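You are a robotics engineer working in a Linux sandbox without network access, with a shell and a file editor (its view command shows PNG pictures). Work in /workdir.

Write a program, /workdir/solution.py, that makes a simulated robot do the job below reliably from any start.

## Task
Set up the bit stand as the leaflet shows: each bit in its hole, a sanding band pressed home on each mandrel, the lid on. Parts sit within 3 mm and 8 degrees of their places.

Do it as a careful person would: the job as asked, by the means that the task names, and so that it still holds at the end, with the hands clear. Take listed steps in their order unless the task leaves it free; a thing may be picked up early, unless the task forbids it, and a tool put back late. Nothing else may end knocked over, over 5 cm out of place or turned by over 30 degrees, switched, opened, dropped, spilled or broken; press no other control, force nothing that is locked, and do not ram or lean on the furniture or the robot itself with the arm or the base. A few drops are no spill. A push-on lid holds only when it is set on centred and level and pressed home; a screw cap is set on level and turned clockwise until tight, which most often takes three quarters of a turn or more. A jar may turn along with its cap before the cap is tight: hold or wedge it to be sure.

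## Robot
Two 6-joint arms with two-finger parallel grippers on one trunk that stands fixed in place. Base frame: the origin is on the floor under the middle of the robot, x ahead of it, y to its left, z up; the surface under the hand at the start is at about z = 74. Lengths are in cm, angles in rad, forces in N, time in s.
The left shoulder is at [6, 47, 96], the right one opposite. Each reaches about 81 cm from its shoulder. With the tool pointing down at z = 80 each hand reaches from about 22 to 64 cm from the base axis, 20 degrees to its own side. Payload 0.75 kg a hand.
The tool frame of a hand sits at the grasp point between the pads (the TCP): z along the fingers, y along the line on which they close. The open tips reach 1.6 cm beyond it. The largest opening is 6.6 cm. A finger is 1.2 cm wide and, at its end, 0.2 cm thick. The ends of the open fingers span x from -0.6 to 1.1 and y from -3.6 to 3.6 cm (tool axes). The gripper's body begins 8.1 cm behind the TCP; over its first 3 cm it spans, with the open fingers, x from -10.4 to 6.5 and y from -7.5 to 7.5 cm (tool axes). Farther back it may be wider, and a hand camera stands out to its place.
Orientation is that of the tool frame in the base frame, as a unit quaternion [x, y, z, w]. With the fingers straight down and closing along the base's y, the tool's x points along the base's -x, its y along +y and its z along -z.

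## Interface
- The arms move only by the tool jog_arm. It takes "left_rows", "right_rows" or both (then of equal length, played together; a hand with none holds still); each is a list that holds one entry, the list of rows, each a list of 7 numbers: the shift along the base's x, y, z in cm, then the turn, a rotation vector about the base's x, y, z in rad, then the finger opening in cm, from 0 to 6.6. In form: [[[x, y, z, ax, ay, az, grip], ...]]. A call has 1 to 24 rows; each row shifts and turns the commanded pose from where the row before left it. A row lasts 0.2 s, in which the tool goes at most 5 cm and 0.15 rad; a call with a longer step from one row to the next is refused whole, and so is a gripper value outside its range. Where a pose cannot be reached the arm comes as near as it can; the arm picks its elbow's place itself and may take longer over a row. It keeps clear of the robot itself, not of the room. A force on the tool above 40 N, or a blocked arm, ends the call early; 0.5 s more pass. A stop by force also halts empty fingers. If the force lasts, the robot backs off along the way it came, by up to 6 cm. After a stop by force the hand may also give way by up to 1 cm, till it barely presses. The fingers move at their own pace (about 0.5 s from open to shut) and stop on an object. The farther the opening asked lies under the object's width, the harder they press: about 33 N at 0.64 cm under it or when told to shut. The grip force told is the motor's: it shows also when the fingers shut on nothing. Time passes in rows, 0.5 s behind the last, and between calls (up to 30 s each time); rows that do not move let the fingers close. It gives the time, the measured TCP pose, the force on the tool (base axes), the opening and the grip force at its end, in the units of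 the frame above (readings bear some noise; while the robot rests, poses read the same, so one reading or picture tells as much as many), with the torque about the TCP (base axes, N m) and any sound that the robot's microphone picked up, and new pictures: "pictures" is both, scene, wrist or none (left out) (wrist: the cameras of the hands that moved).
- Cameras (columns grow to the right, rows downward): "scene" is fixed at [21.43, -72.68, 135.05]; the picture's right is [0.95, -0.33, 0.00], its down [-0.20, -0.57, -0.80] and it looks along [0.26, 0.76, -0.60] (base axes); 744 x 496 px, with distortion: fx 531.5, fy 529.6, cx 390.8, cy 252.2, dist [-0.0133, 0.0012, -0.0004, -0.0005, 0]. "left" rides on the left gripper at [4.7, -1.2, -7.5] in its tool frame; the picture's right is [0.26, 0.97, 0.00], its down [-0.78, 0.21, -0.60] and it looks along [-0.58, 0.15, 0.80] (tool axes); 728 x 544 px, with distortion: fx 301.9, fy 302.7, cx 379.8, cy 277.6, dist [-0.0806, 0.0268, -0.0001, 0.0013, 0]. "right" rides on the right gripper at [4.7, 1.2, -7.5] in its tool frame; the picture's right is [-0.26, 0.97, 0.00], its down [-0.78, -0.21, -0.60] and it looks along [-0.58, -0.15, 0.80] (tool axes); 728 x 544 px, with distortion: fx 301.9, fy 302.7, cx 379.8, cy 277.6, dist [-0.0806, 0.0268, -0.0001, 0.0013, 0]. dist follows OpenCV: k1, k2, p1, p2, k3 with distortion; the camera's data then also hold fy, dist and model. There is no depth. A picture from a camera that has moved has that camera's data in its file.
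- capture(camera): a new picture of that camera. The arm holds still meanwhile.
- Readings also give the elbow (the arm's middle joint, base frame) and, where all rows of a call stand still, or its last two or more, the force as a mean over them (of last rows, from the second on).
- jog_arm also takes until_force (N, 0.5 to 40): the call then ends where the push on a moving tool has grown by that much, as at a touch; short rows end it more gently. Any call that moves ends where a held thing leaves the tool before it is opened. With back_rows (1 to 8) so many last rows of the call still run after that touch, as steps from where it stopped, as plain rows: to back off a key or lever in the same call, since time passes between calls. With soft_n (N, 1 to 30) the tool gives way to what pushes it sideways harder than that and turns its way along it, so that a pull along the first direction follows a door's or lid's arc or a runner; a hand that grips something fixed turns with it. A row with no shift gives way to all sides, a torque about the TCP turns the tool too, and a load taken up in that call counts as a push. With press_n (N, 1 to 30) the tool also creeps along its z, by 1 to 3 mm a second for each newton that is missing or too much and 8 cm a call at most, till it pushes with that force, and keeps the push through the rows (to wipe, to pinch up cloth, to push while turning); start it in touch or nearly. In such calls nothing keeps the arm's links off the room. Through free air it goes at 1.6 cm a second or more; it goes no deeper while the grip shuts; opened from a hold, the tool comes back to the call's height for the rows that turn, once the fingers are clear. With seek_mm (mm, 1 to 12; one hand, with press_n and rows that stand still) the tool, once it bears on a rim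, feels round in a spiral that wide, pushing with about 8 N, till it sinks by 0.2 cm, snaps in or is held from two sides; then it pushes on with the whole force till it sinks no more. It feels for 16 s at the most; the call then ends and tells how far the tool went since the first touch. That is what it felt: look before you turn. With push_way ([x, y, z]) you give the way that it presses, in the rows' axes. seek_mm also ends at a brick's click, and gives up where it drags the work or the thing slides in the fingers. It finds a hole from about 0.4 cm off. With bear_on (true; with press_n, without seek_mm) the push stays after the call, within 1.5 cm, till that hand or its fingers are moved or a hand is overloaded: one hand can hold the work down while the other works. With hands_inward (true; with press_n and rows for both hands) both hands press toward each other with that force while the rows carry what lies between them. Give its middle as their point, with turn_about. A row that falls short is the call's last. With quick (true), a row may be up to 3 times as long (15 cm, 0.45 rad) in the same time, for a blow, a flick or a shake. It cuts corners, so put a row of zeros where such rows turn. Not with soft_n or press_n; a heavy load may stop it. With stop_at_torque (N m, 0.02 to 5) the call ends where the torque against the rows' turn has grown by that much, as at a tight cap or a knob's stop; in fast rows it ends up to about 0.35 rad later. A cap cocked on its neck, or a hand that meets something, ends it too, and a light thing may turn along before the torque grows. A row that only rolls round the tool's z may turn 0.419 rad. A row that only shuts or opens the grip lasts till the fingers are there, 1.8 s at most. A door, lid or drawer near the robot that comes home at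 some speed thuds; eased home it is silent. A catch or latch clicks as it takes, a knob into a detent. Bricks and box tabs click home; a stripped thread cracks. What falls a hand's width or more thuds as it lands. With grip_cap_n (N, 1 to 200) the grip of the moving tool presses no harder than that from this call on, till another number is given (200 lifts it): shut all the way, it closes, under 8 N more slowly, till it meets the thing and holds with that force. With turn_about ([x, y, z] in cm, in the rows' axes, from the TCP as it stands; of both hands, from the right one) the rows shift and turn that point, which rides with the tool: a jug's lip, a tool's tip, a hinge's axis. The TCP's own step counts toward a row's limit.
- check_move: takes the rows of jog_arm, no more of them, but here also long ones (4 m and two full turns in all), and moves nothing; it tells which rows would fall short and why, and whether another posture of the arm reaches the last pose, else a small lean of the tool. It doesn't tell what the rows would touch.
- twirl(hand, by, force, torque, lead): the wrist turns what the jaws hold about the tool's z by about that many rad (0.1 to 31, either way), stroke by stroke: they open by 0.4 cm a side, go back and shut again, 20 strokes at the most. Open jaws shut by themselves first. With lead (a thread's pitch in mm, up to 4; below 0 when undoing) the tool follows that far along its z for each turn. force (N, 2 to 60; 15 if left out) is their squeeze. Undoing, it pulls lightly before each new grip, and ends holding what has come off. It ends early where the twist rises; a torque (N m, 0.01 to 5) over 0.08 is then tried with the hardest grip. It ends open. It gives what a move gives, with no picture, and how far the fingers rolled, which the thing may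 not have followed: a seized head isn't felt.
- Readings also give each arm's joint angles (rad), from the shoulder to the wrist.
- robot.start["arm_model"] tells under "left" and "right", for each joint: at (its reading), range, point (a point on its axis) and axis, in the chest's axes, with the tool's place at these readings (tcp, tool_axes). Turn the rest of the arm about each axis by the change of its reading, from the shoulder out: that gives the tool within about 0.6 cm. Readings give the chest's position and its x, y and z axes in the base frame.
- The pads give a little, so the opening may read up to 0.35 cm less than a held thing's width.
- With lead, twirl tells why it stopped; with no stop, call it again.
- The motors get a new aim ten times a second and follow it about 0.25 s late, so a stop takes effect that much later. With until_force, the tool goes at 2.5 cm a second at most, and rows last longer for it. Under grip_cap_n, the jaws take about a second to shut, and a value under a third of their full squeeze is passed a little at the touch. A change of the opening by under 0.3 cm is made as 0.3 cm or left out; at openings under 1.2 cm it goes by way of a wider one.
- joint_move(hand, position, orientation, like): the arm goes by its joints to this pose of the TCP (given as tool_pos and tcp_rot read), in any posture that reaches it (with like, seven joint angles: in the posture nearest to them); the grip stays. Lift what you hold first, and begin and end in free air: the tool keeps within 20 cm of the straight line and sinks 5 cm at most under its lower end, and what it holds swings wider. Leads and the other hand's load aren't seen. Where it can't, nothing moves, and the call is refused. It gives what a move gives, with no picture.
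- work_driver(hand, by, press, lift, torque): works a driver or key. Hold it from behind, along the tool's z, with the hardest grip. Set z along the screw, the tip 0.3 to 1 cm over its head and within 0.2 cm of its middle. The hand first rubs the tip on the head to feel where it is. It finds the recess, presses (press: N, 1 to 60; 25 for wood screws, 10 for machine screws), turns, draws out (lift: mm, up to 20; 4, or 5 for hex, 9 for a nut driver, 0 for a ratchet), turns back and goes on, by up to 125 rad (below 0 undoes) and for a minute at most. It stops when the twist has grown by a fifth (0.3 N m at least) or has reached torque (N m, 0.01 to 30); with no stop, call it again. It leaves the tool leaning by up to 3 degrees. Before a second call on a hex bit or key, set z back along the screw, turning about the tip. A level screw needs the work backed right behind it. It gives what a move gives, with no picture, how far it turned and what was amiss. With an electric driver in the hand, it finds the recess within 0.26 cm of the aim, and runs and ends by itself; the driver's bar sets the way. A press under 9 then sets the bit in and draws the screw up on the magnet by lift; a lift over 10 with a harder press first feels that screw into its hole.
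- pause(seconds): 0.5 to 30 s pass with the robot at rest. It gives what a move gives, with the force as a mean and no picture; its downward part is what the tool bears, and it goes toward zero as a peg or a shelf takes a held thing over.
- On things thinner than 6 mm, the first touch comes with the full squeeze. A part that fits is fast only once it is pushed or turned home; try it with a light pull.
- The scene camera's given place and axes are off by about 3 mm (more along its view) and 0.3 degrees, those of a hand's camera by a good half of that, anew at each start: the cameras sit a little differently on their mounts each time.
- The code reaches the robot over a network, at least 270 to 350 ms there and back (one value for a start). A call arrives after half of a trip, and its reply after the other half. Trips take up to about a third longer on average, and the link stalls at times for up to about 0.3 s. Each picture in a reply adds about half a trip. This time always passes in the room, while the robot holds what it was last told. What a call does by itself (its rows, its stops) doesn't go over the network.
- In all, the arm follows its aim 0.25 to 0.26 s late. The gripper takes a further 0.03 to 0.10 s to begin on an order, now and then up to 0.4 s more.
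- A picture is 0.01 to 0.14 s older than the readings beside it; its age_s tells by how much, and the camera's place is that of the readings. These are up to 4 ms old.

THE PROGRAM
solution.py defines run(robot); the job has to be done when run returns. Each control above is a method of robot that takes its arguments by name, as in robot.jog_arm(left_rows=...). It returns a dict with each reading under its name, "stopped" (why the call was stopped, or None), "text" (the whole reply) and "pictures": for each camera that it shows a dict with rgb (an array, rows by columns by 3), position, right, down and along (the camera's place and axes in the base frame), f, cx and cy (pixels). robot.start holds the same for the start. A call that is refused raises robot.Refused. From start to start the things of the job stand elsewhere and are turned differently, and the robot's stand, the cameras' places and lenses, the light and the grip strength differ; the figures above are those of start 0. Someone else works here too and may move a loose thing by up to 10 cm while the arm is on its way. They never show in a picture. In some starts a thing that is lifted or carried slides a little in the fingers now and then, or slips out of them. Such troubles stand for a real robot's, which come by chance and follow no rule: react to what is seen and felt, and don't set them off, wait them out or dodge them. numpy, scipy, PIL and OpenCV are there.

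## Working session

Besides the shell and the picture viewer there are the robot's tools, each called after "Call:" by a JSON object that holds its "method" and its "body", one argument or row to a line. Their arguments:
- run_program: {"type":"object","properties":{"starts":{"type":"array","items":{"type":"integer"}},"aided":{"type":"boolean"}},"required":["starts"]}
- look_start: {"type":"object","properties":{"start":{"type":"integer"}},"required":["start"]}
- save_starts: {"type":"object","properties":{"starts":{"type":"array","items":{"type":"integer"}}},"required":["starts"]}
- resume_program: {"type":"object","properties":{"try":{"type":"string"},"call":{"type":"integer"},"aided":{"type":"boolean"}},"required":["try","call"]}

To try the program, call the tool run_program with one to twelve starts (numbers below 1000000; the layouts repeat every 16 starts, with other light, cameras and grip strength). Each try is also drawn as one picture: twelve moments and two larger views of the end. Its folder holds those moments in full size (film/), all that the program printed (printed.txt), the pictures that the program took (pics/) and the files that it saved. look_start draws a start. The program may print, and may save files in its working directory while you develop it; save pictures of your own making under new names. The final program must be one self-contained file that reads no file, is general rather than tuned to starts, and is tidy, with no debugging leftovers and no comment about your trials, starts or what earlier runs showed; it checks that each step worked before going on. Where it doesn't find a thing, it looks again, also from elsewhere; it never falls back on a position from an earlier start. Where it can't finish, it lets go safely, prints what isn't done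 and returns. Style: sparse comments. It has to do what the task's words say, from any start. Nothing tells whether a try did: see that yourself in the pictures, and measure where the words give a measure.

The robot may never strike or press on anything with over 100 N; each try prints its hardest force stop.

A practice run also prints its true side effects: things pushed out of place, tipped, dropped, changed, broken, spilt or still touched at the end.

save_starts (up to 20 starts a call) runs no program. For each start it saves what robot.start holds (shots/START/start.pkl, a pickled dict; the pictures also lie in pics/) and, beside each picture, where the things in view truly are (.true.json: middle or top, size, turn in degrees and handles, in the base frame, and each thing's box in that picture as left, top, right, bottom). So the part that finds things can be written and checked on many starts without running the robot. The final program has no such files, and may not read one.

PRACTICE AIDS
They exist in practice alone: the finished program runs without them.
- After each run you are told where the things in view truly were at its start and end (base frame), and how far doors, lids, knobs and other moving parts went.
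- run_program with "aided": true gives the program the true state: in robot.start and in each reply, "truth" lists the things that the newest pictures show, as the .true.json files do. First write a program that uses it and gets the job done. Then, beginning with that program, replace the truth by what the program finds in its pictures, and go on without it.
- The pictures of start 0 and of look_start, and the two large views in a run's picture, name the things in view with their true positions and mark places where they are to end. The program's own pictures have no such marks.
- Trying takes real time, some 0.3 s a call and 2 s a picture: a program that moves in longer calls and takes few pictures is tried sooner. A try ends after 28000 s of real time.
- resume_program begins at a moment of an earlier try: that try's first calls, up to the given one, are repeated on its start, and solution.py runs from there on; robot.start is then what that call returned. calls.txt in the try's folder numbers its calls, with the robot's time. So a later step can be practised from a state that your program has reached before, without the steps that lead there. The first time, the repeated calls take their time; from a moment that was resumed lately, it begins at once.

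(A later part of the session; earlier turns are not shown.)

```bash
cd /workdir && cat src/g_scene.py && cat exp28.py && cat dv.py
```

```text
# ---------------------------------------------------------------- looking and moving about

SPOTS = [(364, 130), (220, 120), (510, 120)]
SEARCH = [(42, 8), (57, 10), (42, -6), (57, -6), (40, -22), (55, -22), (40, -38), (55, -38), (40, 24), (40, 40), (58, 24), (58, 42)]
PEDESTAL = [0, 0, 1, 0, 18.2, 70, 85]
UNSEEN = [50, 0, 1, 0, 16, 50, TABLE + 7]
SLEEVE = np.vstack([4 * np.eye(3), -4 * np.eye(3), 9 * UP])


class Scene:
    def __init__(self, robot):
        self.link = Link(robot)
        self.arms = self.left, self.right = Arm(self.link, 'left'), Arm(self.link, 'right')
        self.calibration = Calibration(self.arms)
        self.things = []
        self.base = self.board = self.tray = None
        self.loose, self.surveyed = {}, False
        self.dice, self.unrest = np.random.default_rng(0), 0.0

    def other(self, arm):
        return self.right if arm is self.left else self.left

    def whim(self):
        """A small random cost, so that what has failed is next tried in another way."""
        return self.unrest * self.dice.random()

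    def blocks(self, without=()):
        fixed = [PEDESTAL] if self.surveyed else [PEDESTAL, UNSEEN]
        return np.array(fixed + [b for thing in self.things if thing not in without and thing.carrier not in self.arms
                                 for b in thing.blocks()])

    @staticmethod
    def gaps(points, blocks):
        """Sideways and upward distances of points from blocks."""
        d = points[:, None, :2] - blocks[:, :2]
        x = np.abs(d[..., 0] * blocks[:, 2] + d[..., 1] * blocks[:, 3]) - blocks[:, 4]
        y = np.abs(d[..., 1] * blocks[:, 2] - d[..., 0] * blocks[:, 3]) - blocks[:, 5]
        side = np.hypot(np.maximum(x, 0), np.maximum(y, 0)) + np.minimum(np.maximum(x, y), 0)
        return side, points[:, None, 2] - blocks[:, 6]

    def margin(self, points):
        """How far points are from the leaflet, the shelf at the table's right end and the wall at its left."""
        right = self.tray.at(0)[1] - 28 if self.tray else -46
        left = self.board.at(0)[1] + 25 if self.board else 56
        x, y = points[..., 0], points[..., 1]
        return np.min([-beyond_wall(points), np.maximum(y - right, 38 - x), left - y], axis=0)

    def room(self, p, R, opening, blocks):
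        """The room that a hand at a pose has to spare."""
        points, need = hand_cloud(round(opening, 1))
        points = points @ R.T + p
        room = np.minimum(points[:, 2] - TABLE + 0.3, self.margin(points)) - need
        low = points[:, 2] < TABLE + 12
        if low.any():
            room[low] = np.minimum(room[low], np.maximum(*self.gaps(points[low], blocks)).min(1) - need[low])
        return room.min()

    @staticmethod
    def cloud(arm, p, R):
        """Points over the hand, what it holds, the forearm and the space that the forearm rises through."""
        points = hand_cloud(round(arm.grip, 1))[0]
        if arm.held:
            points = np.vstack([points, arm.held.shape(UP).V[::3] @ arm.held.R.T + arm.held.t])
        elbow, wrist = arm.forward(arm.inverse(p, R))[2][2:4]
        return np.vstack([points @ R.T + p] + [wrist + share * (elbow - wrist) + SLEEVE for share in np.arange(0.15, 0.9, 0.1)])

    def park(self, arm, polite=False):
        self.travel(arm, np.array([27, -32 * arm.sign, 99.0]), stance(0.4 * arm.sign, 0.1), polite)

    def travel(self, arm, p, R, polite=True):
        """Goes up, across by the joints and down again to a pose, clear of the things and the other hand."""
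        q0, q1 = arm.inverse(arm.aim_p, arm.aim_R), arm.command(p, R)
        end, end_R = arm.forward(q1)[:2]
        n = int(max(norm(end - arm.aim_p) / 2.5, np.abs(q1 - q0).max() / 0.09)) + 2
        shares = (1 - np.cos(np.pi * np.arange(n + 1) / n)) / 4 + np.arange(n + 1) / n / 2
        blocks, poses, heights = self.blocks(), [], []
        floor = TABLE + 4 * (norm((end - arm.aim_p)[:2]) > 4)
        other = self.other(arm)
        theirs = cKDTree(self.cloud(other, *other.pose()))
        berth = min(3.0, theirs.query(self.cloud(arm, *arm.pose()))[0].min() - 1.0) if other.held else 4.5
        for share in shares:
            q = q0 + share * (q1 - q0)
            points = self.cloud(arm, *arm.forward(q + arm.offsets)[:2])
            side, over = self.gaps(points, blocks)
            lowest = min(np.where(side < 2, over, 99).min(initial=99), points[:, 2].min() - floor)
            via, via_R = arm.forward(q)[:2]
            rise = max(3.0 - lowest, 0, arm.aim_p[2] + share * (end[2] + 2.5 - arm.aim_p[2]) - via[2])
            via[0] -= max(0, beyond_wall(points + rise * UP).max())
            poses.append((via, via_R))
            heights.append(via[2] + rise)
            if polite and share > 0 and theirs.query(points[::2] + rise * UP)[0].min() < berth:
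                if other.held:
                    raise Blocked(f'the {arm.side} hand cannot get past the other')
                self.park(other)
                return self.travel(arm, p, R, False)
        for k, (via, _) in enumerate(poses):
            via[2] = max(h - 0.7 * max(abs(j - k) - 1, 0) for j, h in enumerate(heights))
        steps = int((poses[-1][0][2] - end[2]) / 1.5) + 1
        down = [(poses[-1][0] + (end - poses[-1][0]) * k / steps, end_R) for k in range(steps + 1)]
        arm.bias = np.zeros(3)
        stopped = arm.send(arm.rows_through(poses[:1] + poses + down))
        if stopped:
            raise Trouble(f'the {arm.side} arm was stopped on its way: {stopped}')
        at, at_R = arm.pose()
        if norm(at - p) > 2.2 or norm(rotvec(at_R @ R.T)) > 0.12:
            arm.aim_p, arm.aim_R = arm.aim_p + at - p, at_R @ R.T @ arm.aim_R
            if polite is None:
                raise Trouble(f'the {arm.side} arm does not get there')
            self.travel(arm, p, R, None)
        arm.tare()

    def look(self, *arms):
        """A view from each of these hands, with both hands masked out."""
        views = []
        for arm, picture in zip(arms, self.link.pictures(arms)):
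            view = View(picture, *arm.camera(*arm.pose()), arm.gain)
            fingers, other = Shape(finger_pieces(arm.width())), self.other(arm)
            (p, R), hand = other.pose(), hand_shape(other.width())
            view.arm, view.fingers = arm, arm.lens.cover(fingers, fingers.V)
            view.hidden = view.cover(hand, hand.V @ R.T + p, 3, view.fingers.copy())
            views.append(view)
        return views

    @staticmethod
    def peer(view, arm):
        """Lifts the mask over a hand, so that only what lies behind its fingers is hidden."""
        p, R = arm.pose()
        view.hidden = view.fingers * (view.arm is not arm)
        view.solids = [ConvexHull(V @ R.T + p).equations - [0, 0, 0, 0.02 if view.arm is arm else 0.05]
                       for V, _, _ in finger_pieces(arm.width())]

    def clear_of(self, view, thing):
        """The view with all that stands in front of a thing masked out."""
        if thing.kind in FOOTPRINT:
            return view.masked([t for t in self.things if t.kind not in FOOTPRINT])
        far = norm(thing.at(1) - view.o)
        return view.masked([t for t in self.things if t is not thing and t.kind not in FOOTPRINT
                            and norm(t.at(1) - view.o) < far])

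    def register(self, view, thing, search=0, learn=False):
        """Corrects a view and its hand's position by a flat thing in it. Tells whether the thing was there."""
        count = len([s for s in self.calibration.sights if s.arm is view.arm])
        sigma = LOOSE if count < 4 else ROUGH if count < 8 else NUDGED if search else KNOWN
        sight = Sight(self.clear_of(view, thing), thing, search, sigma)
        if not sight.good(thing is self.base and not learn):
            return not search and self.register(view, thing, 12)
        if learn:
            self.calibration.add(view.arm, sight)
        t, R = thing.pose()
        view.R, view.o = R @ sight.R.T @ view.R, R @ sight.R.T @ (view.o - sight.t) + t
        arm = view.arm
        arm.bias = arm.bias + view.o + view.R @ arm.cam_R.T @ (TIP - arm.cam_p) - arm.point(TIP)
        return True

    @staticmethod
    def align(view, thing, sigma):
        """Corrects a view and its hand's position by a small thing in it. Gives the share of the outline that was found."""
        x, score = thing.offset(view, sigma)
        view.o, view.arm.bias = view.o - x, view.arm.bias - x
        return score

    def viewpoints(self, arm, target, distances, over=(False,)):
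        """Reachable poses that show a point beside the fingers, each with its line of sight and distance."""
        for turned, tilt, flip in itertools.product(np.arange(-0.9, 0.91, 0.225), np.arange(0, 1.1, 0.15), over):
            R = stance(arm.heading(target) + turned, tilt, flip)
            for ray, distance in itertools.product(arm.lens.rays(SPOTS) @ R.T, distances):
                p = target - distance * ray - R @ arm.cam_p
                if ray[2] < -0.35 and arm.ease(p, R) > 0.5:
                    yield p, R, ray, distance

    def vantage(self, arm, target, merit, distances=(22, 26), over=(False,), avoid=None):
        """Goes to the free viewpoint of most merit. The other hand stays, or will be, at the points to avoid."""
        blocks, theirs = self.blocks(), None if avoid is None else cKDTree(avoid)
        for p, R, ray, distance in sorted(self.viewpoints(arm, target, distances, over), key=lambda c: self.whim() - merit(*c)):
            if self.room(p, R, arm.grip, blocks) < 2:
                continue
            if theirs is None or (theirs.query(self.cloud(arm, p, R))[0].min() > 3.5
                                  and theirs.query(target - np.arange(3, distance)[:, None] * ray)[0].min() > 1.2):
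                with contextlib.suppress(Blocked):
                    return self.travel(arm, p, R)
        raise Blocked(f'the {arm.side} hand finds no place to look from')

    def view_from(self, arm, target, distances, aside, slant):
        best = unit(rz(arm.heading(target) + aside) @ [slant, 0, -1])
        self.vantage(arm, target, lambda p, R, ray, distance: ray @ best - 0.002 * distance, distances)

    def view_from_above(self, arm, target, distances=(24, 28), aside=0.0):
        self.view_from(arm, target, distances, aside, 0.4)
        return self.look(arm)[0]

    def identify(self, view, kind):
        """A sight of the base, the board or the tray, wherever it is in the view."""
        sights = [Sight(view, guess, 24, LOOSE) for guess in find_flat(view, kind)]
        if kind == 'base':
            sights = [s for s in sights if label_shown(view, s.t, s.R) > 0.08]
        if kind == 'tray':
            sights = [s for s in sights if pegs_shown(view, s.t, s.R) > 1]
        sights = [s for s in sights if s.good() and abs(s.t[2] - TABLE) < 3.5 and s.R[2, 2] > 0.98]
        return max(sights, key=lambda s: s.score, default=None)

    def find(self, kind, arm, places):
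        """Looks for a flat thing at one place after another."""
        for k, place in enumerate(places):
            view = self.view_from_above(arm, np.array([*place, TABLE + 1.5]), (27, 32), 0.6 * (k % 3 - 1) * (k > 0))
            sight = self.identify(view.masked([a.held for a in self.arms if a.held]), kind)
            if sight:
                if getattr(self, kind) is None:
                    setattr(self, kind, sight.thing)
                    self.things.append(sight.thing)
                thing = sight.thing = getattr(self, kind)
                if kind == 'board' and np.cos(thing.yaw() - bearing(sight.R[:, 0])) < 0:
                    sight.R = sight.R @ rz(np.pi)
                self.calibration.add(arm, sight)
                return thing
        raise Trouble(f'the {kind} is not to be seen')

    def refind(self, thing, arm):
        return self.find(thing.kind, arm, thing.at(0)[:2] + np.array([(0, 0), (-4, 8), (-4, -8), (4, 0), (-8, 0)]))

    def ground(self, view, uv, height):
        """Where a pixel's ray is at a height over whatever lies under it, and the flat thing there."""
        tops = [(block, flat) for flat in (self.base, self.board, self.tray) if flat
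                for block in list(flat.blocks())[:1 if flat is self.tray else 2]]
        for block, flat in sorted(tops, key=lambda c: -c[0][6]):
            point = view.on_plane(uv, block[6] + height)
            if self.gaps(point, np.array([block]))[0] < 0:
                return point[0], flat
        return view.on_plane(uv, TABLE + height)[0], None

    def spot_band(self, view, colour):
        """The band of a colour, be it lying, standing or on a mandrel."""
        guesses = {}
        for patch, middle in patches(view, colour):
            places = [(*self.ground(view, middle, BAND_LENGTH / 2 if axis[2] else BAND_RADIUS), axis)
                      for axis in [UP] + [rz(a)[:, 0] for a in np.arange(0, np.pi, np.pi / 12)]]
            for mandrel in (t for t in self.things if t.kind == 'mandrel' and t.on('base')):
                point = view.on_plane(middle, mandrel.at(FLANGE + BAND_LENGTH / 2)[2])[0]
                places += [(point, mandrel, UP)] * bool(norm(point - mandrel.at(FLANGE + BAND_LENGTH / 2)) < 0.7)
            for point, carrier, axis in places:
                if NEAR - 3 < point[0] < FAR + 3 and abs(point[1]) < SIDE and norm(point - view.o) < 50:
                    band = Thing('band', point - axis * BAND_LENGTH / 2, swing(UP, axis), carrier, colour)
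                    guesses.setdefault((band.stands(), band.on('mandrel')), []).append((overlap(view, *band.model(view.o), patch), band))
        best = []
        for alike in guesses.values():
            share, band = max(alike, key=lambda g: g[0])
            if share > 0.35:
                band.score, depth = band.trace(view, 0.2, (4, 3, 2, 1.5, 1.5))
                best.append((band.score + share - 0.2 * abs(depth) - 0.1 * band.stands() + 0.2 * band.on('mandrel'), band))
        return max(best, key=lambda f: f[0], default=(0, None))[1]

    def spot_bit(self, view, kind):
        lost = [t.middle() for t in self.things if t.kind == kind and not t.sunk]
        view, found = view.masked([t for t in self.things if t.kind not in FOOTPRINT and (t.sunk or t.kind != kind)]), []
        for pixel, yaw, mark in bit_marks(view, kind):
            point, flat = self.ground(view, pixel, 0.4)
            for way in (yaw, yaw + np.pi) if NEAR - 4 < point[0] < FAR and self.margin(point) > 0 else ():
                bit = lying_bit(kind, point - 0.4 * UP, way, flat)
                score, depth = bit.trace(view, 0.2, (4, 3, 2, 1.5, 1.5))
                bit.score = ((score + mark - 0.1 * abs(depth)) * min(bit.exposure(view) + 0.2, 1) + likeness(view, bit)
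                             - (0.2 if self.margin(point) > 3.5 else 0.5))
                if bit.score > 0.55:
                    found.append((bit.score - 0.03 * min((norm(bit.middle() - p) for p in lost), default=0), bit))
        return max(found, key=lambda f: f[0], default=(0, None))[1]
< truncated lines 264-320 >
...           if old.keyed and not thing.keyed and abs(thing.axis() @ old.axis()) > 0.7:
                thing.keyed = True
                if thing.axis() @ old.axis() < 0:
                    thing.flip()
            if thing.score > 0.7 - 0.05 * k and norm(thing.middle() - old.middle()) < 5:
                if thing.on('mandrel'):
                    thing.put(thing.carrier.at(FLANGE), thing.carrier.pose()[1], thing.carrier)
                    del self.loose[name]
                return thing
        raise Trouble(f'the {name} is not to be seen well')

    def survey(self):
        self.find('tray', self.right, [(48, -24), (46, -14), (46, -34), (54, -24), (42, -24), (46, -6)])
        for arm, aside in ((self.right, -0.6), (self.left, 0), (self.left, -0.6)):
            with contextlib.suppress(Trouble):
                self.register(self.view_from_above(arm, self.tray.at(0), (22, 26, 30, 34), aside), self.tray, 24, True)
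        self.find('board', self.left, [(51, 31), (48, 22), (48, 40), (44, 31), (56, 31)])
        views = []
        for aside in (0, -0.5, 0.5, 0.2):
            view = self.view_from_above(self.left, self.board.at(3), (22, 25), aside)
            views += [view] if self.register(view, self.board, 14, True) else []
            kinds = name_bits(views, self.board)
            if kinds and len(views) > 1:
                break
        else:
            raise Trouble('the bits are not to be seen')
        for kind, slot in zip(kinds, SLOTS):
            self.things.append(Thing(kind, UP))
            self.things[-1].plant(self.board, slot)
        self.search(['lid'] + BAND_ORDER)
        self.surveyed = True

    def calibrate(self):
        """Looks at the base from unlike postures, so that each arm's offsets show."""
        self.park(self.right)
        self.find('base', self.left, [(50, 7), (48, 16), (48, -3), (54, 7), (40, 7)])
        self.refind(self.base, self.right)
        for arm, count in ((self.right, 3), (self.left, 7), (self.right, 4)):
            for _ in range(count):
                used = np.array([s.q + arm.offsets for s in self.calibration.sights if s.arm is arm])
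                novelty = lambda p, R, ray, d: (norm((arm.inverse(p, R) - used) * [2, 1, 1, 1, 1, 0.4]).min()
                                                - 0.02 * d - 3 * max(ray[2] + 0.65, 0))
                self.vantage(arm, self.base.at(2), novelty, (19, 24) if len(used) > 2 else (25,), (False, True))
                if not self.register(self.look(arm)[0], self.base, 40 if len(used) < 4 else 16, True):
                    self.refind(self.base, arm)


from dv import *
import os
SL=np.array(SLOTS)
def state(S,at):
    T=S.link.reply['truth']; B=[t for t in T if t['name']=='bit board']; bits=[t for t in T if t['size'][0]<2 and t['size'][2]>3]
    if not B or not bits: raise Trouble('no truth')
    b=min(bits,key=lambda t:norm(np.array(t['centre'])-at)); a=np.radians(B[0]['yaw']); d=np.array(b['centre'])-B[0]['centre']
    rel=np.array([d[0]*np.cos(a)+d[1]*np.sin(a),d[1]*np.cos(a)-d[0]*np.sin(a)]); e=rel-SL[norm(SL-rel).argmin()]
    return dict(e=e,z=d[2],tilt=b['tilt'],board=np.array(B[0]['centre']),yaw=B[0]['yaw'],btilt=B[0]['tilt'],at=np.array(b['centre']),w=S.left.width(),wedged=norm(e)>0.245 or b['tilt']>8)
def rows(arm,*ws,cap=None):
    arm.grip=ws[-1]; arm.send([[0,0,0,0,0,0,w] for w in ws],grip_cap_n=cap); return arm.width()
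FIRST={'cap12':lambda a:rows(a,0,0,0,cap=12),'step':lambda a:rows(a,1.3,0.95,0.62,0.3,cap=200),
       'near12':lambda a:(rows(a,1.1,cap=200),rows(a,0,0,0,cap=12)),'near4':lambda a:(rows(a,1.1,cap=200),rows(a,0,0,0,cap=4))}
def run(robot):
    D.pics=False; D.cap=99999; robot.save=lambda:None
    S=D.S=Job(robot); S.search=lambda *a:None; S.attempt(S.calibrate); S.attempt(S.survey); arm=S.left
    rng=np.random.default_rng(int(os.getcwd().split('start')[-1])); out=[]; t0=time.time()
    bits=[t for t in S.things if t.kind in ('flame','carbide','mandrel')]; dead=set(); visit=0
    while time.time()-t0<1250 and len(dead)<6:
        alive=[b for b in bits if b not in dead]; p=np.array([1 if b.kind=='mandrel' else 3. for b in alive]); bit=alive[rng.choice(len(alive),p=p/p.sum())]; visit+=1
        blocks=S.blocks([bit]); tilt=rng.choice([0.55,0.72,0.72])
        for _ in range(60):
            g=Grasp(arm,bit,stance(arm.heading(bit.at(0))+rng.uniform(-1,1),tilt),GRIP_HEIGHT[bit.kind],[0.42,0,1.55],2.0,0)
            if min(arm.ease(g.p()+h*UP,g.R()) for h in (0,4))>0.2 and S.room(g.p(),g.R(),2.0,blocks)>0.05: break
        else: continue
        s0=None; sunk=bit.sunk; L=LENGTH[bit.kind]
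        try:
            S.unrest=0.2; S.approach(g); s0=state(S,bit.at(L/2)); off=bit.at(L/2)-s0['at']; s=s0; bt,bR=S.board.pose(); bit.sunk=0
            if s0['wedged']: dead.add(bit); raise Trouble('was wedged')
            def follow(): bit.put(s['at']+off-L/2*UP,np.eye(3),None)
            for block in range(5):
                dh=rng.choice([-0.4,-0.2,0,0.25,0.5]); x=rng.choice([0.2,0.42,0.62]); g.height=GRIP_HEIGHT[bit.kind]+dh; g.on_tool[0]=x
                for n in range(8):
                    follow(); R=arm.pose()[1]
                    if n==0 or norm(((arm.point(g.on_tool)-g.point())@R)[[0,2]])>0.25:
                        arm.rise(1.4); arm.sink(g.on_tool,g.point(),step=0.3); s=state(S,s['at']); follow()
                    if n%2==0: arm.centre(g.on_tool,g.point()+rng.uniform(-.15,.15)*R[:,1])
                    p,R=arm.pose(); a=s=state(S,s['at']); follow()
                    c=(bit.at(0)-p)@R; u=R[2]; hh=(1.55-c[2])/u[2]; cross=c+hh*u
                    first=rng.choice(list(FIRST)); second=rng.choice([200,24]); FIRST[first](arm); m=state(S,s['at']); rows(arm,0,cap=int(second)); b=state(S,m['at']); rows(arm,2.0,cap=200); s=state(S,b['at'])
                    out.append(dict(kind=bit.kind,visit=visit,dh=dh,x=x,h=hh,cross=cross,R=R,first=str(first),second=second,a=a,m=m,b=b,s=s,n=n,call=len(robot.log)))
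                    del robot.log[1:]
                    if s['wedged']:
                        for k in range(3):
                            follow(); arm.rise(1.4); arm.sink(g.on_tool,g.point(),step=0.3); rows(arm,0,cap=12); rows(arm,2.0,cap=200); s=state(S,s['at']); out[-1]['stays']=k+1
                            if not s['wedged']: out[-1]['stays']=k; break
                        else: dead.add(bit); raise Trouble('wedged')
                    if norm(s['board']-s0['board'])>3 or abs(s['yaw']-s0['yaw'])>20: raise Trouble('drift')
        except Trouble as e: print('TROUBLE',e)
        rows(arm,2.0,cap=200); arm.lift(4); bit.plant(S.board,bit.hole)
        try:
            if s0:
                s=state(S,bit.at(2)); S.board.put(bt+(s['board']-s0['board'])*[1,1,0],rz(np.radians(s['yaw']-s0['yaw']))@bR,None)
            else: S.refind(S.board,arm)
        except Trouble as e: print('TROUBLE2',e)
        pickle.dump(out,open('bench.pkl','wb'))
"""dev helpers: tracing of core"""
import core, dbg, cv2, numpy as np, time, pickle
from core import *
np.set_printoptions(precision=2,suppress=True,linewidth=200)
class D: n=0; T={}; truth=[]; views=[]; S=None; pics=True
def save(im,name):
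    D.n+=1
    if D.pics: cv2.imwrite(f'd{D.n:03d}_{name}.jpg',im,[cv2.IMWRITE_JPEG_QUALITY,90])
def wrapm(cls,name,after):
    f=getattr(cls,name)
    def g(*a,**k):
        r=f(*a,**k); after(r,*a,**k); return r
    setattr(cls,name,g)
def upd(r,link,**k):
    t=link.reply.get('truth')
    if t and k.get('pictures'):
        D.truth=t
        for x in t: D.T[x['name']]=x
wrapm(Link,'jog',upd)
def near(p,r=3): return [(t['name'],t['centre'],t['tilt'],t['yaw']) for t in D.truth if np.linalg.norm(np.array(t['centre'][:2])-p[:2])<r and t['size'][0]<2]
def shade(view):
    v=copy.copy(view); v.rgb=view.rgb*np.where(view.hidden[...,None]>0,[.8,.8,1.15],1); return v
def refined(r,thing,views,*a,**k):
    arm=thing.carrier if isinstance(thing.carrier,Arm) else None
    if arm and not k.get('final') or k.get('reaches')==[1.5]: return
    print('   refine',thing,'%.2f'%r,'axis',thing.axis(),'t',thing.t, ('R',thing.R[:,2],'w',arm.width(),'true',[x[1:3] for x in near(thing.at(LENGTH[thing.kind]/2),.8) if x[1][2]>thing.at(0)[2]+.3]) if arm else '','#%d'%(D.n+1))
    box=int(np.clip(LENGTH.get(thing.kind,4)*20,40,80)) if thing.kind!='lid' else 280
    save(np.hstack([dbg.draw(shade(v),[thing.model(v.o)],box,200/box,rot=True) for v in views]),str(thing).replace(' ','_'))
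wrapm(Thing,'refine',refined)
def mkmh(_mh):
    def mh(arm,views):
        r=_mh(arm,views); refined(r,arm.held,views,final=True); return r
    return staticmethod(mh)
for _n in ('measure_hold','measure_bit','measure_band'):
    if hasattr(Handler,_n): setattr(Handler,_n,mkmh(getattr(Handler,_n)))
def offs(r,th,view,sigma):
    if not th.sunk: return
    p=copy.copy(th); p.put(th.at(0)+r[0],th.pose()[1],None); print('   offset',th,r[0]*10,'%.2f'%r[1],'#%d'%(D.n+1))
    save(dbg.draw(shade(view),[p.model(view.o)],80,2.5,rot=True),'offset')
if hasattr(Thing,'offset'):
    wrapm(Thing,'offset',offs)
    _ce=Arm.centre
    def ce(arm,local,goal):
        n=len(arm.link.robot.log); a=(arm.point(local)-goal)@arm.pose()[1]*10; _ce(arm,local,goal); print('   centre',a,(arm.point(local)-goal)@arm.pose()[1]*10,len(arm.link.robot.log)-n)
    Arm.centre=ce
    wrapm(Arm,'rock',lambda r,arm,l:print('  ROCK',arm.width()))
def keep(v,th):
    v=copy.copy(v); v.arm=None; pickle.dump((v,Thing(th.kind,*th.pose(),None,th.colour)),open(f'case{D.n+1}.pkl','wb'))
def reg(r,S,view,thing,*a,**k):
    if not r: print(' NOT registered',view.arm.side,thing,'#%d'%(D.n+1)); keep(S.clear_of(view,thing),thing); save(dbg.draw(shade(view),[thing.model(view.o)],None,1,rot=True),'unreg')
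    elif D.verbose: print('   reg',view.arm.side,thing,'bias',view.arm.bias*10)
D.verbose=False
_al=Scene.align
def al(view,thing,sigma):
    b=view.arm.bias; r=_al(view,thing,sigma); print('   align',thing,'%.2f'%r,(view.arm.bias-b)*10,'#%d'%(D.n+1))
    save(dbg.draw(shade(view),[thing.model(view.o)],50,4,rot=True),'align'); return r
Scene.align=staticmethod(al)
wrapm(Scene,'register',reg)
wrapm(Arm,'set_grip',lambda r,arm,o,**k:print('   grip',o,k,r,arm.read('grasp_force')))
def stopd(r,link,**k):
    if r: print('   STOP',r)
    if 'heard' in link.reply['text'] or 'sound' in link.reply['text']: print('   SOUND',[l for l in link.reply['text'].split('\n') if 'heard' in l or 'sound' in l])
wrapm(Link,'jog',stopd)
def pressed(r,link,**k):
    if 'until_force' in k: print('   until',r,link.reply['right_tool_pos'],link.reply['right_contact_force'])
    if 'press_n' in k:
        arm=D.S.left if 'left_rows' in k else D.S.right; q=link.reply
        print('   press',k['press_n'],arm.held and (arm.held.at(0)-D.S.base.at(0))[2].round(2),arm.point(TIP),arm.read('contact_force'),q.get(arm.side+'_mean force'),q.get('heard'),q['stopped'],'w',arm.width(),arm.read('grasp_force'))
wrapm(Link,'jog',pressed)
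def chosen(g,S,thing,*a): print('   chose',thing,g.arm.side,'staged' if g.staged else 'direct','tilt %.2f'%np.arccos(-g.R()[2,2]),'open',g.opening,'at',thing.at(0),'call',len(S.link.robot.log))
wrapm(Planner,'choose',chosen)

_sink=Arm.sink
def sink(arm,local,goal,*a,**k):
    n=len(arm.link.robot.log); r=_sink(arm,local,goal,*a,**k)
    print('   sink',r,(arm.point(local)-goal)*10,'push %.1f'%arm.push(),'calls',len(arm.link.robot.log)-n); return r
Arm.sink=sink

def resume(robot,run,name='state'):
    S,*rest=pickle.load(open(f'/workdir/runs/{run}/{name}.pkl','rb')); S.link.robot=robot; S.link.reply=robot.start; D.S=S; S.__class__=Job; S.link.snapped=False; S.fast=getattr(S,'fast',set()); S.dice=np.random.default_rng(0); S.unrest=0.0; S.checked=getattr(S,'checked',set(S.done.values()))
    for s in S.calibration.sights: s.moved=getattr(s,'moved',False)
    for t in S.things: t.hole=getattr(t,'hole',None) or (t.sunk and min(BACK_ROW+FRONT_ROW+SLOTS,key=lambda h:norm(t.t[:2]-h)))
    for t in S.things: t.keyed=getattr(t,'keyed',t.kind!='band')
    for a in S.arms:
        if not hasattr(a,'slack'): a.slack=np.zeros(6)
    return (S,*rest)
def checkpoint(S,*rest,name='state.pkl',base=0):
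    robot=S.link.robot; S.link.robot=None; pickle.dump((S,*rest,base+len(robot.log)-1),open(name,'wb')); S.link.robot=robot
def tr(name):
    t=[x for x in D.truth if name in x['name']]
    return [(x['centre'],x['tilt'],x['yaw']) for x in t]

_lift=Arm.lift
def lift(arm,h,*a,**k):
    p=arm.point(TIP); r=_lift(arm,h,*a,**k); print('   lift %.1f'%h,(arm.point(TIP)-p)*10); return r
Arm.lift=lift
_press=Arm.press
def press(arm,local,force):
    n=len(arm.link.robot.log); r=_press(arm,local,force); L=arm.link.robot.log[n:]
    print('   pressed',arm.link.snapped,arm.side,'tilt %.2f'%np.arccos(-arm.pose()[1][2,2]),'over' if arm.pose()[1][2,0]>0 else 'under','free',arm.free,[round(l[2][arm.side+'_contact_force'][2]-arm.free) for l in L],'lat',L[max(len(L)-2,0)][2][arm.side+'_contact_force'][:2]); return r
Arm.press=press
def lidm(r,S,arm,*a):
    lid=arm.held; T=[x for x in D.truth if 'lid' in x['name']]; B=[x for x in D.truth if 'base' in x['name']]
    print('   lid %.2f'%r,'rel',(lid.at(2.9)-S.base.at(1.3)),'turn',rotvec(S.squaring(lid))*1e3,'true',T and B and (np.array(T[0]['centre'])-B[0]['centre'],T[0]['tilt'],T[0]['yaw']-B[0]['yaw']))
wrapm(Handler,'measure_lid',lidm)
_r=Thing.refine
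def r2(th,views,*a,**k):
    r=_r(th,views,*a,**k)
    if th.kind=='lid': save(np.hstack([dbg.draw(v,[th.model(v.o)],None,1,gamma=1,rot=True) for v in views]),'lid')
    return r
Thing.refine=r2
_si=Sight.__init__
D.scores=[]
def si(s,view,thing,search,sigma):
    _si(s,view,thing,search,sigma); D.scores.append((thing.kind,search,round(s.score,2),int(s.count)))
Sight.__init__=si
def shown(r,S,thing,view):
    print('   shown',thing,r,view.arm.side,'#%d'%D.n)
wrapm(Job,'shown',shown)
def spotted(b,S,view,kind):
    print('   spot',kind,b and ('%.2f'%b.score,b.middle(),'%.0f'%np.degrees(b.yaw()),near(b.middle(),1.5)[:1]),'#%d'%(D.n+1))
    if b: D.n+=1; cv2.imwrite(f'd{D.n:03d}_spot.jpg',dbg.draw(shade(view),[b.model(view.o)],80,2.5,rot=True))
wrapm(Scene,'spot_bit',spotted)
def traced(r,th,view,*a):
    if th.kind in HEADS and len(a)>1: return
    print('   trace',th,'%.2f %.2f'%r,'axis',th.axis(),'mid',th.middle(),th.carrier,[x[1:] for x in near(th.middle(),1.5)][:1],'#%d'%(D.n+1))
    box=int(np.clip(LENGTH.get(th.kind,4)*20,40,80)); save(dbg.draw(shade(view),[th.model(view.o)],box,200/box,rot=True),'trace')
wrapm(Thing,'trace',traced)
def risen(r,S,m,w,h,band):
    T=[x for x in D.truth if 'mandrel' in x['name'] and 'sanding band for' not in x['name'] and x['size'][2]>3 and norm(np.array(x['centre'][:2])-m.at(2)[:2])<1.3]
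    print('  RISEN',r,'h %.2f'%h,'true',[round(x['centre'][2]-77,2) for x in T],'w',S.other(w).width())
wrapm(Handler,'has_risen',risen)
class Cap(BaseException): pass
def cap(r,link,**k):
    if len(link.robot.log)>D.cap: raise SystemError('call cap')
D.cap=4000
wrapm(Link,'jog',cap)
```

```bash
cd /workdir && cp cores/core059.py solution_safe.py && for d in runs/068_start*; do echo $d; grep -E "=====|T wedged|RESULT" $d/out.txt; done; cat wedge.py | head -30; grep "^T " runs/069*/out.txt
```

```text
runs/068_start0
===== carbide closings 36 #4
  T wedged w1.97 e[-0.15 -0.2 ] z1.7 tilt19 board[48.3 27.6 75.2] -103.0 0 roll 0.001 call 497
  RESULT carbide False 1
runs/068_start1
===== carbide closings 6 #4
  T wedged w2.0 e[-0.26  0.2 ] z1.8 tilt2 board[53.7 30.  75.2] -95.0 0 roll 0.006 call 212
  RESULT carbide True 6
===== mandrel closings 13 #43
  T wedged w2.0 e[-0.18 -0.17] z1.7 tilt19 board[58.7 33.2 75.2] -131.0 0 roll -0.008 call 918
  RESULT mandrel False 1
runs/068_start11
===== mandrel closings 0 #9
  T wedged w1.96 e[ 0.24 -0.19] z1.7 tilt19 board[53.9 29.8 75.2] -86.0 0 roll 0.029 call 873
  RESULT mandrel False 1
runs/068_start5
===== carbide closings 5 #6
  T wedged w2.0 e[-0.2  0.2] z1.7 tilt19 board[49.9 25.9 75.2] -76.0 0 roll 0.010 call 505
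  RESULT carbide False 8
runs/068_start6
===== carbide closings 50 #3
  T wedged w2.04 e[ 0.21 -0.28] z1.8 tilt1 board[52.1 26.6 75.2] -73.0 0 roll 0.004 call 445
  RESULT carbide False 2
runs/068_start9
===== carbide closings 63 #3
  T wedged w1.99 e[0.18 0.04] z1.8 tilt13 board[51.7 28.1 75.2] -78.0 0 roll -0.002 call 699
  RESULT carbide False 1
import numpy as np, cv2
from scipy.spatial.transform import Rotation
class W:
    def __init__(s,robot):
        s.robot=robot; s.r=robot.start; s.tiles=[]; s.grip=2.0
        s.R=Rotation.from_quat(s.r['left_tcp_rot']).as_matrix(); s.p0=np.array(s.r['left_tool_pos']); s.name=None; s.tell('start')
    def tell(s,tag):
        r=s.r; T=r.get('truth') or []; p=np.array(r['left_tool_pos']); out=''
        if 'left' in (r.get('pictures') or {}):
            tip=p+s.R@[.35,0,1.55]
            B=[t for t in T if t['name']=='bit board']; bits=[t for t in T if t['size'][0]<2 and t['size'][2]>3]
            if bits and B:
                b=min(bits,key=lambda t:np.linalg.norm(np.array(t['centre'])-tip)); a=np.radians(B[0]['yaw']); d=np.array(b['centre'])-B[0]['centre']
                out=f"bit {np.round([d[0]*np.cos(a)+d[1]*np.sin(a),d[1]*np.cos(a)-d[0]*np.sin(a),d[2]],1).tolist()} tilt {b['tilt']} board {B[0]['centre']} {B[0]['yaw']} {B[0]['tilt']}"
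            im=r['pictures']['left']['rgb'][130:310,300:450,::-1]
            im=cv2.resize((255*(im/255.)**0.6).astype(np.uint8),None,fx=1.7,fy=1.7,interpolation=cv2.INTER_CUBIC)[::-1,::-1].copy(); cv2.putText(im,tag,(5,20),0,0.6,(0,0,255),2); s.tiles.append(im)
        print(f"{tag} t{r['time_s']%100:.1f} w {r['left_grip_width']} g {r['left_grasp_force']} F {r['left_contact_force']} d {np.round((p-s.p0)@s.R,2).tolist()} {out}")
    def close(s,w,cap=None,n=3,pic=True):
        s.grip=w; kw={'grip_cap_n':cap} if cap else {}
        if pic: kw['pictures']='wrist'
        s.r=s.robot.jog_arm(left_rows=[[[0,0,0,0,0,0,w]]*n],**kw); s.tell(f'grip {w} cap {cap}')
    def move(s,d,rot=(0,0,0),n=1,pic=True,**kw):
        if pic: kw['pictures']='wrist'
        s.r=s.robot.jog_arm(left_rows=[[[*map(float,np.array(d)/n),*map(float,np.array(rot)/n),s.grip]]*n],**kw); s.tell(f'move {np.round(d,2).tolist()}')
    def save(s):
        t=s.tiles
        while len(t)%6: t.append(np.zeros_like(t[0]))
        cv2.imwrite('tiles.png',np.vstack([np.hstack(t[k:k+6]) for k in range(0,len(t),6)]))
T start w2.0 e[-0.26  0.2 ] z1.8 t2 B[53.7 30.  75.2] -95 0 in[-1.98  3.36 21.81] 
T --- 0.15 2.1 200 0
T reached w1.68 e[-0.26  0.2 ] z1.8 t2 B[53.7 30.  75.2] -95 0 in[ 0.26 -0.03  1.49] 
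T snatch 200 w0.32 e[-0.05  0.25] z2.3 t6 B[53.6 30.9 76.1] -83 6 in[0.49 0.08 1.17] 
T  hold w0.32 e[0.01 0.5 ] z2.4 t9 B[53.5 31.2 76.4] -79 8 in[0.76 0.06 1.19] 
T  hold w0.28 e[-0.03  0.47] z2.6 t11 B[53.4 31.4 76.8] -76 11 in[1.23 0.1  1.03] 
T  hold w0.28 e[0.04 0.54] z2.7 t11 B[53.5 31.4 76.9] -75 11 in[1.2  0.1  1.07] 
T  hold w0.28 e[0.14 0.53] z2.8 t10 B[53.8 31.6 76.9] -71 11 in[1.18 0.06 1.03] 
T down w0.28 e[-0.13  0.23] z2.2 t4 B[55.6 32.1 75.9] -60 4 in[1.16 0.03 1.08] 
T left w1.76 e[0.05 0.08] z1.8 t0 B[55.6 32.3 75.2] -59 0 in[1.86 0.09 6.07] 
T FREED
```

```bash
cd /workdir && cat src/c_view.py && sed -n 262,322p src/g_scene.py
```

```text
# ---------------------------------------------------------------- pictures

class View:
    def __init__(self, pic, R, o, gain=1.0):
        self.rgb = cv2.GaussianBlur(pic['rgb'].astype(np.float32) * np.float32(gain), (0, 0), 0.6)
        self.f = np.array([pic['f'], pic.get('fy', pic['f'])])
        self.c = np.array([pic['cx'], pic['cy']])
        self.dist = np.array(pic.get('dist', np.zeros(5)), float)
        self.R, self.o = R, o
        self.hidden, self.solids = np.zeros(self.rgb.shape[:2], np.uint8), []

    def tints(self):
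        logs = np.log(self.rgb + 10)
        return logs[..., ::2] - logs[..., 1:2]

    def pix(self, X):
        C = (X - self.o) @ self.R
        n = C[..., :2] / np.maximum(C[..., 2:], 0.5)
        x, y = n[..., 0], n[..., 1]
        k1, k2, p1, p2, k3 = self.dist
        r = np.minimum(x * x + y * y, 3.0)
        return np.stack([x * k + 2 * p1 * x * y + p2 * (r + 2 * x * x), y * k + p1 * (r + 2 * y * y) + 2 * p2 * x * y], -1) * self.f + self.c

    def rays(self, uv):
        n = (np.asarray(uv, float).reshape(-1, 1, 2) - self.c) / self.f
        n = cv2.undistortPointsIter(n, np.eye(3), self.dist, None, None, (3, 20, 1e-9)).reshape(-1, 2)
        return unit(np.c_[n, np.ones(len(n))]) @ self.R.T

    def on_plane(self, uv, z):
        d = self.rays(uv)
        return self.o + d * ((z - self.o[2]) / np.minimum(d[:, 2], -1e-3))[:, None]

    def sample(self, uv, image=None):
        image = self.rgb if image is None else image
        m = np.ascontiguousarray(uv.reshape(-1, 2).T, np.float32)
        pad = -m.shape[1] % 256
        m = np.pad(m, ((0, 0), (0, pad))).reshape(2, -1, 256)
        out = cv2.remap(image, m[0], m[1], cv2.INTER_LINEAR, borderMode=cv2.BORDER_REPLICATE)
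        return out.reshape(-1, *image.shape[2:])[:uv.size // 2].reshape(*uv.shape[:-1], *image.shape[2:])

    def sees(self, uv):
        h, w = self.hidden.shape
        u, v = np.clip(np.rint(uv), -1, 9999).astype(int).T
        inside = (u > 2) & (u < w - 3) & (v > 2) & (v < h - 3)
        return inside & (self.hidden[v.clip(0, h - 1), u.clip(0, w - 1)] == 0)

    def cover(self, shape, V, grow=2, mask=None):
        mask = np.zeros_like(self.hidden) if mask is None else mask
        uv, ahead = np.clip(self.pix(V), -3000, 3000), (V - self.o) @ self.R[:, 2] > 1
        for a, b in zip(shape.first, shape.first[1:]):
            if ahead[a:b].any():
                hull = cv2.convexHull(np.rint(uv[a:b]).astype(np.int32))
                cv2.fillConvexPoly(mask, hull, 1)
                if grow:
                    cv2.polylines(mask, [hull], True, 1, 2 * grow)
        return mask

    def masked(self, things):
        view = copy.copy(self)
        view.hidden = self.hidden.copy()
        for thing in things:
            self.cover(*thing.model(self.o), mask=view.hidden)
        return view

    def outline(self, shape, V, step=3.0):
        """Visible outline samples: two vertex indices, the share between them, pixel, outward normal, colour weights."""
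        rays = unit(V - self.o)
        axis = unit(rays.mean(0))
        for _ in range(20):
            if (rays @ axis).min() < 0.1:
                axis = unit(axis + 0.15 * rays[(rays @ axis).argmin()])
        frame = swing(UP, axis)
        flat = lambda X: (X - self.o) @ frame[:, :2] * 300 / np.maximum((X - self.o) @ frame[:, 2:], 0.01)
        uv, hulls = flat(V), []
        for (_, layer, w), a, b in zip(shape.pieces, shape.first, shape.first[1:]):
            i = a + cv2.convexHull(uv[a:b].astype(np.float32), returnPoints=False).ravel()
            j = np.roll(i, -1)
            keep = norm(uv[j] - uv[i]) > 1e-3
            if keep.sum() > 2:
                hulls.append((i[keep], j[keep], unit(uv[j] - uv[i])[keep, ::-1] * [1, -1], layer, w))
        out = []
        for k, (i, j, outward, layer, w) in enumerate(hulls):
            ends = np.r_[0, np.cumsum(350 * norm(rays[j] - rays[i]))]
            count = max(6, int(ends[-1] / step))
            s = (np.arange(count) + 0.5) * ends[-1] / count
            e = np.searchsorted(ends, s) - 1
            t = ((s - ends[e]) / np.diff(ends)[e])[:, None]
            X = V[i[e]] * (1 - t) + V[j[e]] * t
            p = self.pix(X)
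            n = unit(self.pix(X + 0.01 * unit(V[j[e]] - V[i[e]])) - p + 1e-12)[:, ::-1] * [1, -1]
            ok = self.sees(p) & (unit(X - self.o) @ self.R[:, 2] > 0.45)
            for planes in self.solids:
                ok &= ~crosses(self.o, X, planes)
            beside = flat(X) + outward[e]
            for m, (i2, _, outward2, layer2, _) in enumerate(hulls):
                if m != k and layer2 >= layer:
                    ok &= (beside @ outward2.T - (uv[i2] * outward2).sum(1)).max(1) > 0
            out.append((i[e][ok], j[e][ok], t[ok], p[ok], n[ok], np.tile(w, (ok.sum(), 1))))
        if not out:
            return [np.zeros(0, int)] * 2 + [np.zeros((0, k)) for k in (1, 2, 2, 4)]
        return [np.concatenate(c) for c in zip(*out)]

    def contrast(self, p, n, w):
        """Step in colour across an edge, and that step as a share of the brightness there."""
        a, b = self.sample(p - 0.8 * n), self.sample(p + 0.8 * n)
        d = a - b
        g = (d * w[..., :3]).sum(-1) + norm(d) * w[..., 3]
        return g, g / ((a + b).mean(-1) / 2 + 40)

    def edges(self, p, n, w, reach):
        s = np.arange(-reach - 0.5, reach + 0.6, 0.5)
        g, rel = self.contrast(p[:, None] + s[:, None] * n[:, None], n[:, None], w[:, None])
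        peak = (g[:, 1:-1] >= g[:, :-2]) & (g[:, 1:-1] > g[:, 2:])
        merit = peak * np.sqrt(np.clip(rel[:, 1:-1], 0, 0.5)) * np.exp(-0.5 * (s[1:-1] / reach) ** 2)
        k = merit.argmax(1) + 1
        r = np.arange(len(p))
        a, b, c = g[r, k - 1], g[r, k], g[r, k + 1]
        shift = s[k] + 0.25 * np.clip((a - c) / np.minimum(a - 2 * b + c, -1e-6), -1, 1)
        return shift, (merit.max(1) > 0) * np.clip((rel[r, k] - 0.03) / 0.1, 0, 1)

    def match(self, shape, V, reach, step=1.5):
        """Best shift of a shape's outline in the picture, with its score from 0 to 1."""
        _, _, _, p, n, w = self.outline(shape, V, 4.0)
        if len(p) < 6:
            return np.zeros(2), 0.0
        k = slice(None, None, len(p) // 150 + 1)
        s = np.arange(-int(reach / step), int(reach / step) + 1) * step
        grid = np.stack(np.meshgrid(s, s), -1).reshape(-1, 2)
        score = np.clip(self.contrast(p[k] + grid[:, None], n[k], w[k])[1] / 0.2, 0, 1).mean(1)
        best = (score * (1 - 0.15 * (grid ** 2).sum(1) / max(reach, 1) ** 2)).argmax()
        return grid[best], score[best]


def fit(views, shape, place, sigma, x=None, reaches=(4, 3, 2, 1.5), step=3.0):
    """Fits parameters x (prior 0 +- sigma) so that the vertices place(x) lie on edges in the views."""
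    sigma = np.asarray(sigma, float)
    x = np.zeros(len(sigma)) if x is None else np.array(x, float)
    for reach in reaches:
        V = place(x)
        steps = [place(x + d) for d in np.diag(sigma * 1e-3)]
        J, shift, weight, total = [], [], [], 0
        for view in views:
            i, j, t, p, n, w = view.outline(shape, V, step)
            if len(i):
                J.append(np.array([((view.pix(W[i] * (1 - t) + W[j] * t) - p) * n).sum(1) * 1e3 for W in steps]).T)
                s, c = view.edges(p, n, w, reach)
                sharp = np.minimum(shape.sharp[i], shape.sharp[j]) if reach < 6 else np.ones(len(i))
                shift.append(s)
                weight.append(c * sharp)
                total += sharp.sum()
        if not J:
            return x, 0.0, np.diag(sigma ** 2), 0
        J, shift, weight = np.vstack(J), np.concatenate(shift), np.concatenate(weight)
        d = np.zeros(len(x))
        for scale in np.maximum(reach / np.array([1, 2, 3, 4, 4]), 1.0):
            w = weight / (1 + ((shift - J @ d) / scale) ** 2) ** 2
            H = (J.T * w) @ J + np.eye(len(x))
            d = np.linalg.solve(H, J.T @ (w * shift) - x / sigma)
        x = x + d * sigma
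    hit = weight * (np.abs(shift - J @ d) < 0.8)
    return x, hit.sum() / total, np.linalg.inv(H) * np.outer(sigma, sigma), hit.sum()


                    found.append((bit.score - 0.03 * min((norm(bit.middle() - p) for p in lost), default=0), bit))
        return max(found, key=lambda f: f[0], default=(0, None))[1]

    def spot_lid(self, view):
        def locate(middle):
            t, flat = self.ground(view, middle, KNOB_TOP - 0.6)
            return np.r_[t[:2], TABLE + TRAY * (flat is self.tray)]

        t = spot_knob(view, locate)
        yaw, plainly = (0, 0) if t is None else lid_yaw(view, t)
        if plainly < 0.003:
            return None
        lid = Thing('lid', t, rz(yaw))
        lid.score = 1.0
        return lid

    def spot(self, view, name):
        return self.spot_lid(view) if name == 'lid' else self.spot_bit(view, name) if name in HEADS else self.spot_band(view, name)

    def nearest(self, point):
        return min(self.arms, key=lambda arm: norm(point - arm.shoulder))

    def search(self, names, first=(), barren=()):
        """Looks over the table until these loose things are all found, though not at the barren points."""
        for k, place in enumerate(list(first) + 2 * SEARCH):
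            missing = [name for name in names if name not in self.loose]
            if not missing:
                return
            target = np.array([*place[:2], TABLE + 1])
            aside = 0.6 * (k >= len(first) + len(SEARCH)) * (-1) ** k
            try:
                view = self.view_from_above(self.nearest(target), target, (26, 30, 35), aside)
            except Blocked:
                continue
            for name in missing:
                thing = self.spot(view, name)
                if thing and all(norm(thing.middle() - point) > 2 for point in barren):
                    self.loose[name] = thing
                    self.things.append(thing)
        missing = [name for name in names if name not in self.loose]
        if missing:
            raise Trouble(f'not to be seen: {", ".join(missing)}')

    def study(self, name):
        """Takes a close look at a loose thing, and searches for it if it is not there."""
        barren = []
        for k, aside in enumerate((0, 0.7, -0.7, 0.3, -0.3)):
            self.search([name])
            old = self.loose.pop(name)
            point = old.at(KNOB_TOP) if name == 'lid' else old.middle()
            thing = self.spot(self.view_from_above(self.nearest(point), point, (18, 21, 24, 28), aside), name)
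            self.things.remove(old)
            if thing is None:
                barren += [point] * (k > 0 and name in HEADS)
                self.search([name], point[:2] + np.array([(0, 0), (-3, 7), (-3, -7), (-9, 0), (5, 0)]), barren)
                continue
            self.loose[name] = thing
            self.things.append(thing)
            if old.keyed and not thing.keyed and abs(thing.axis() @ old.axis()) > 0.7:
                thing.keyed = True
                if thing.axis() @ old.axis() < 0:
```

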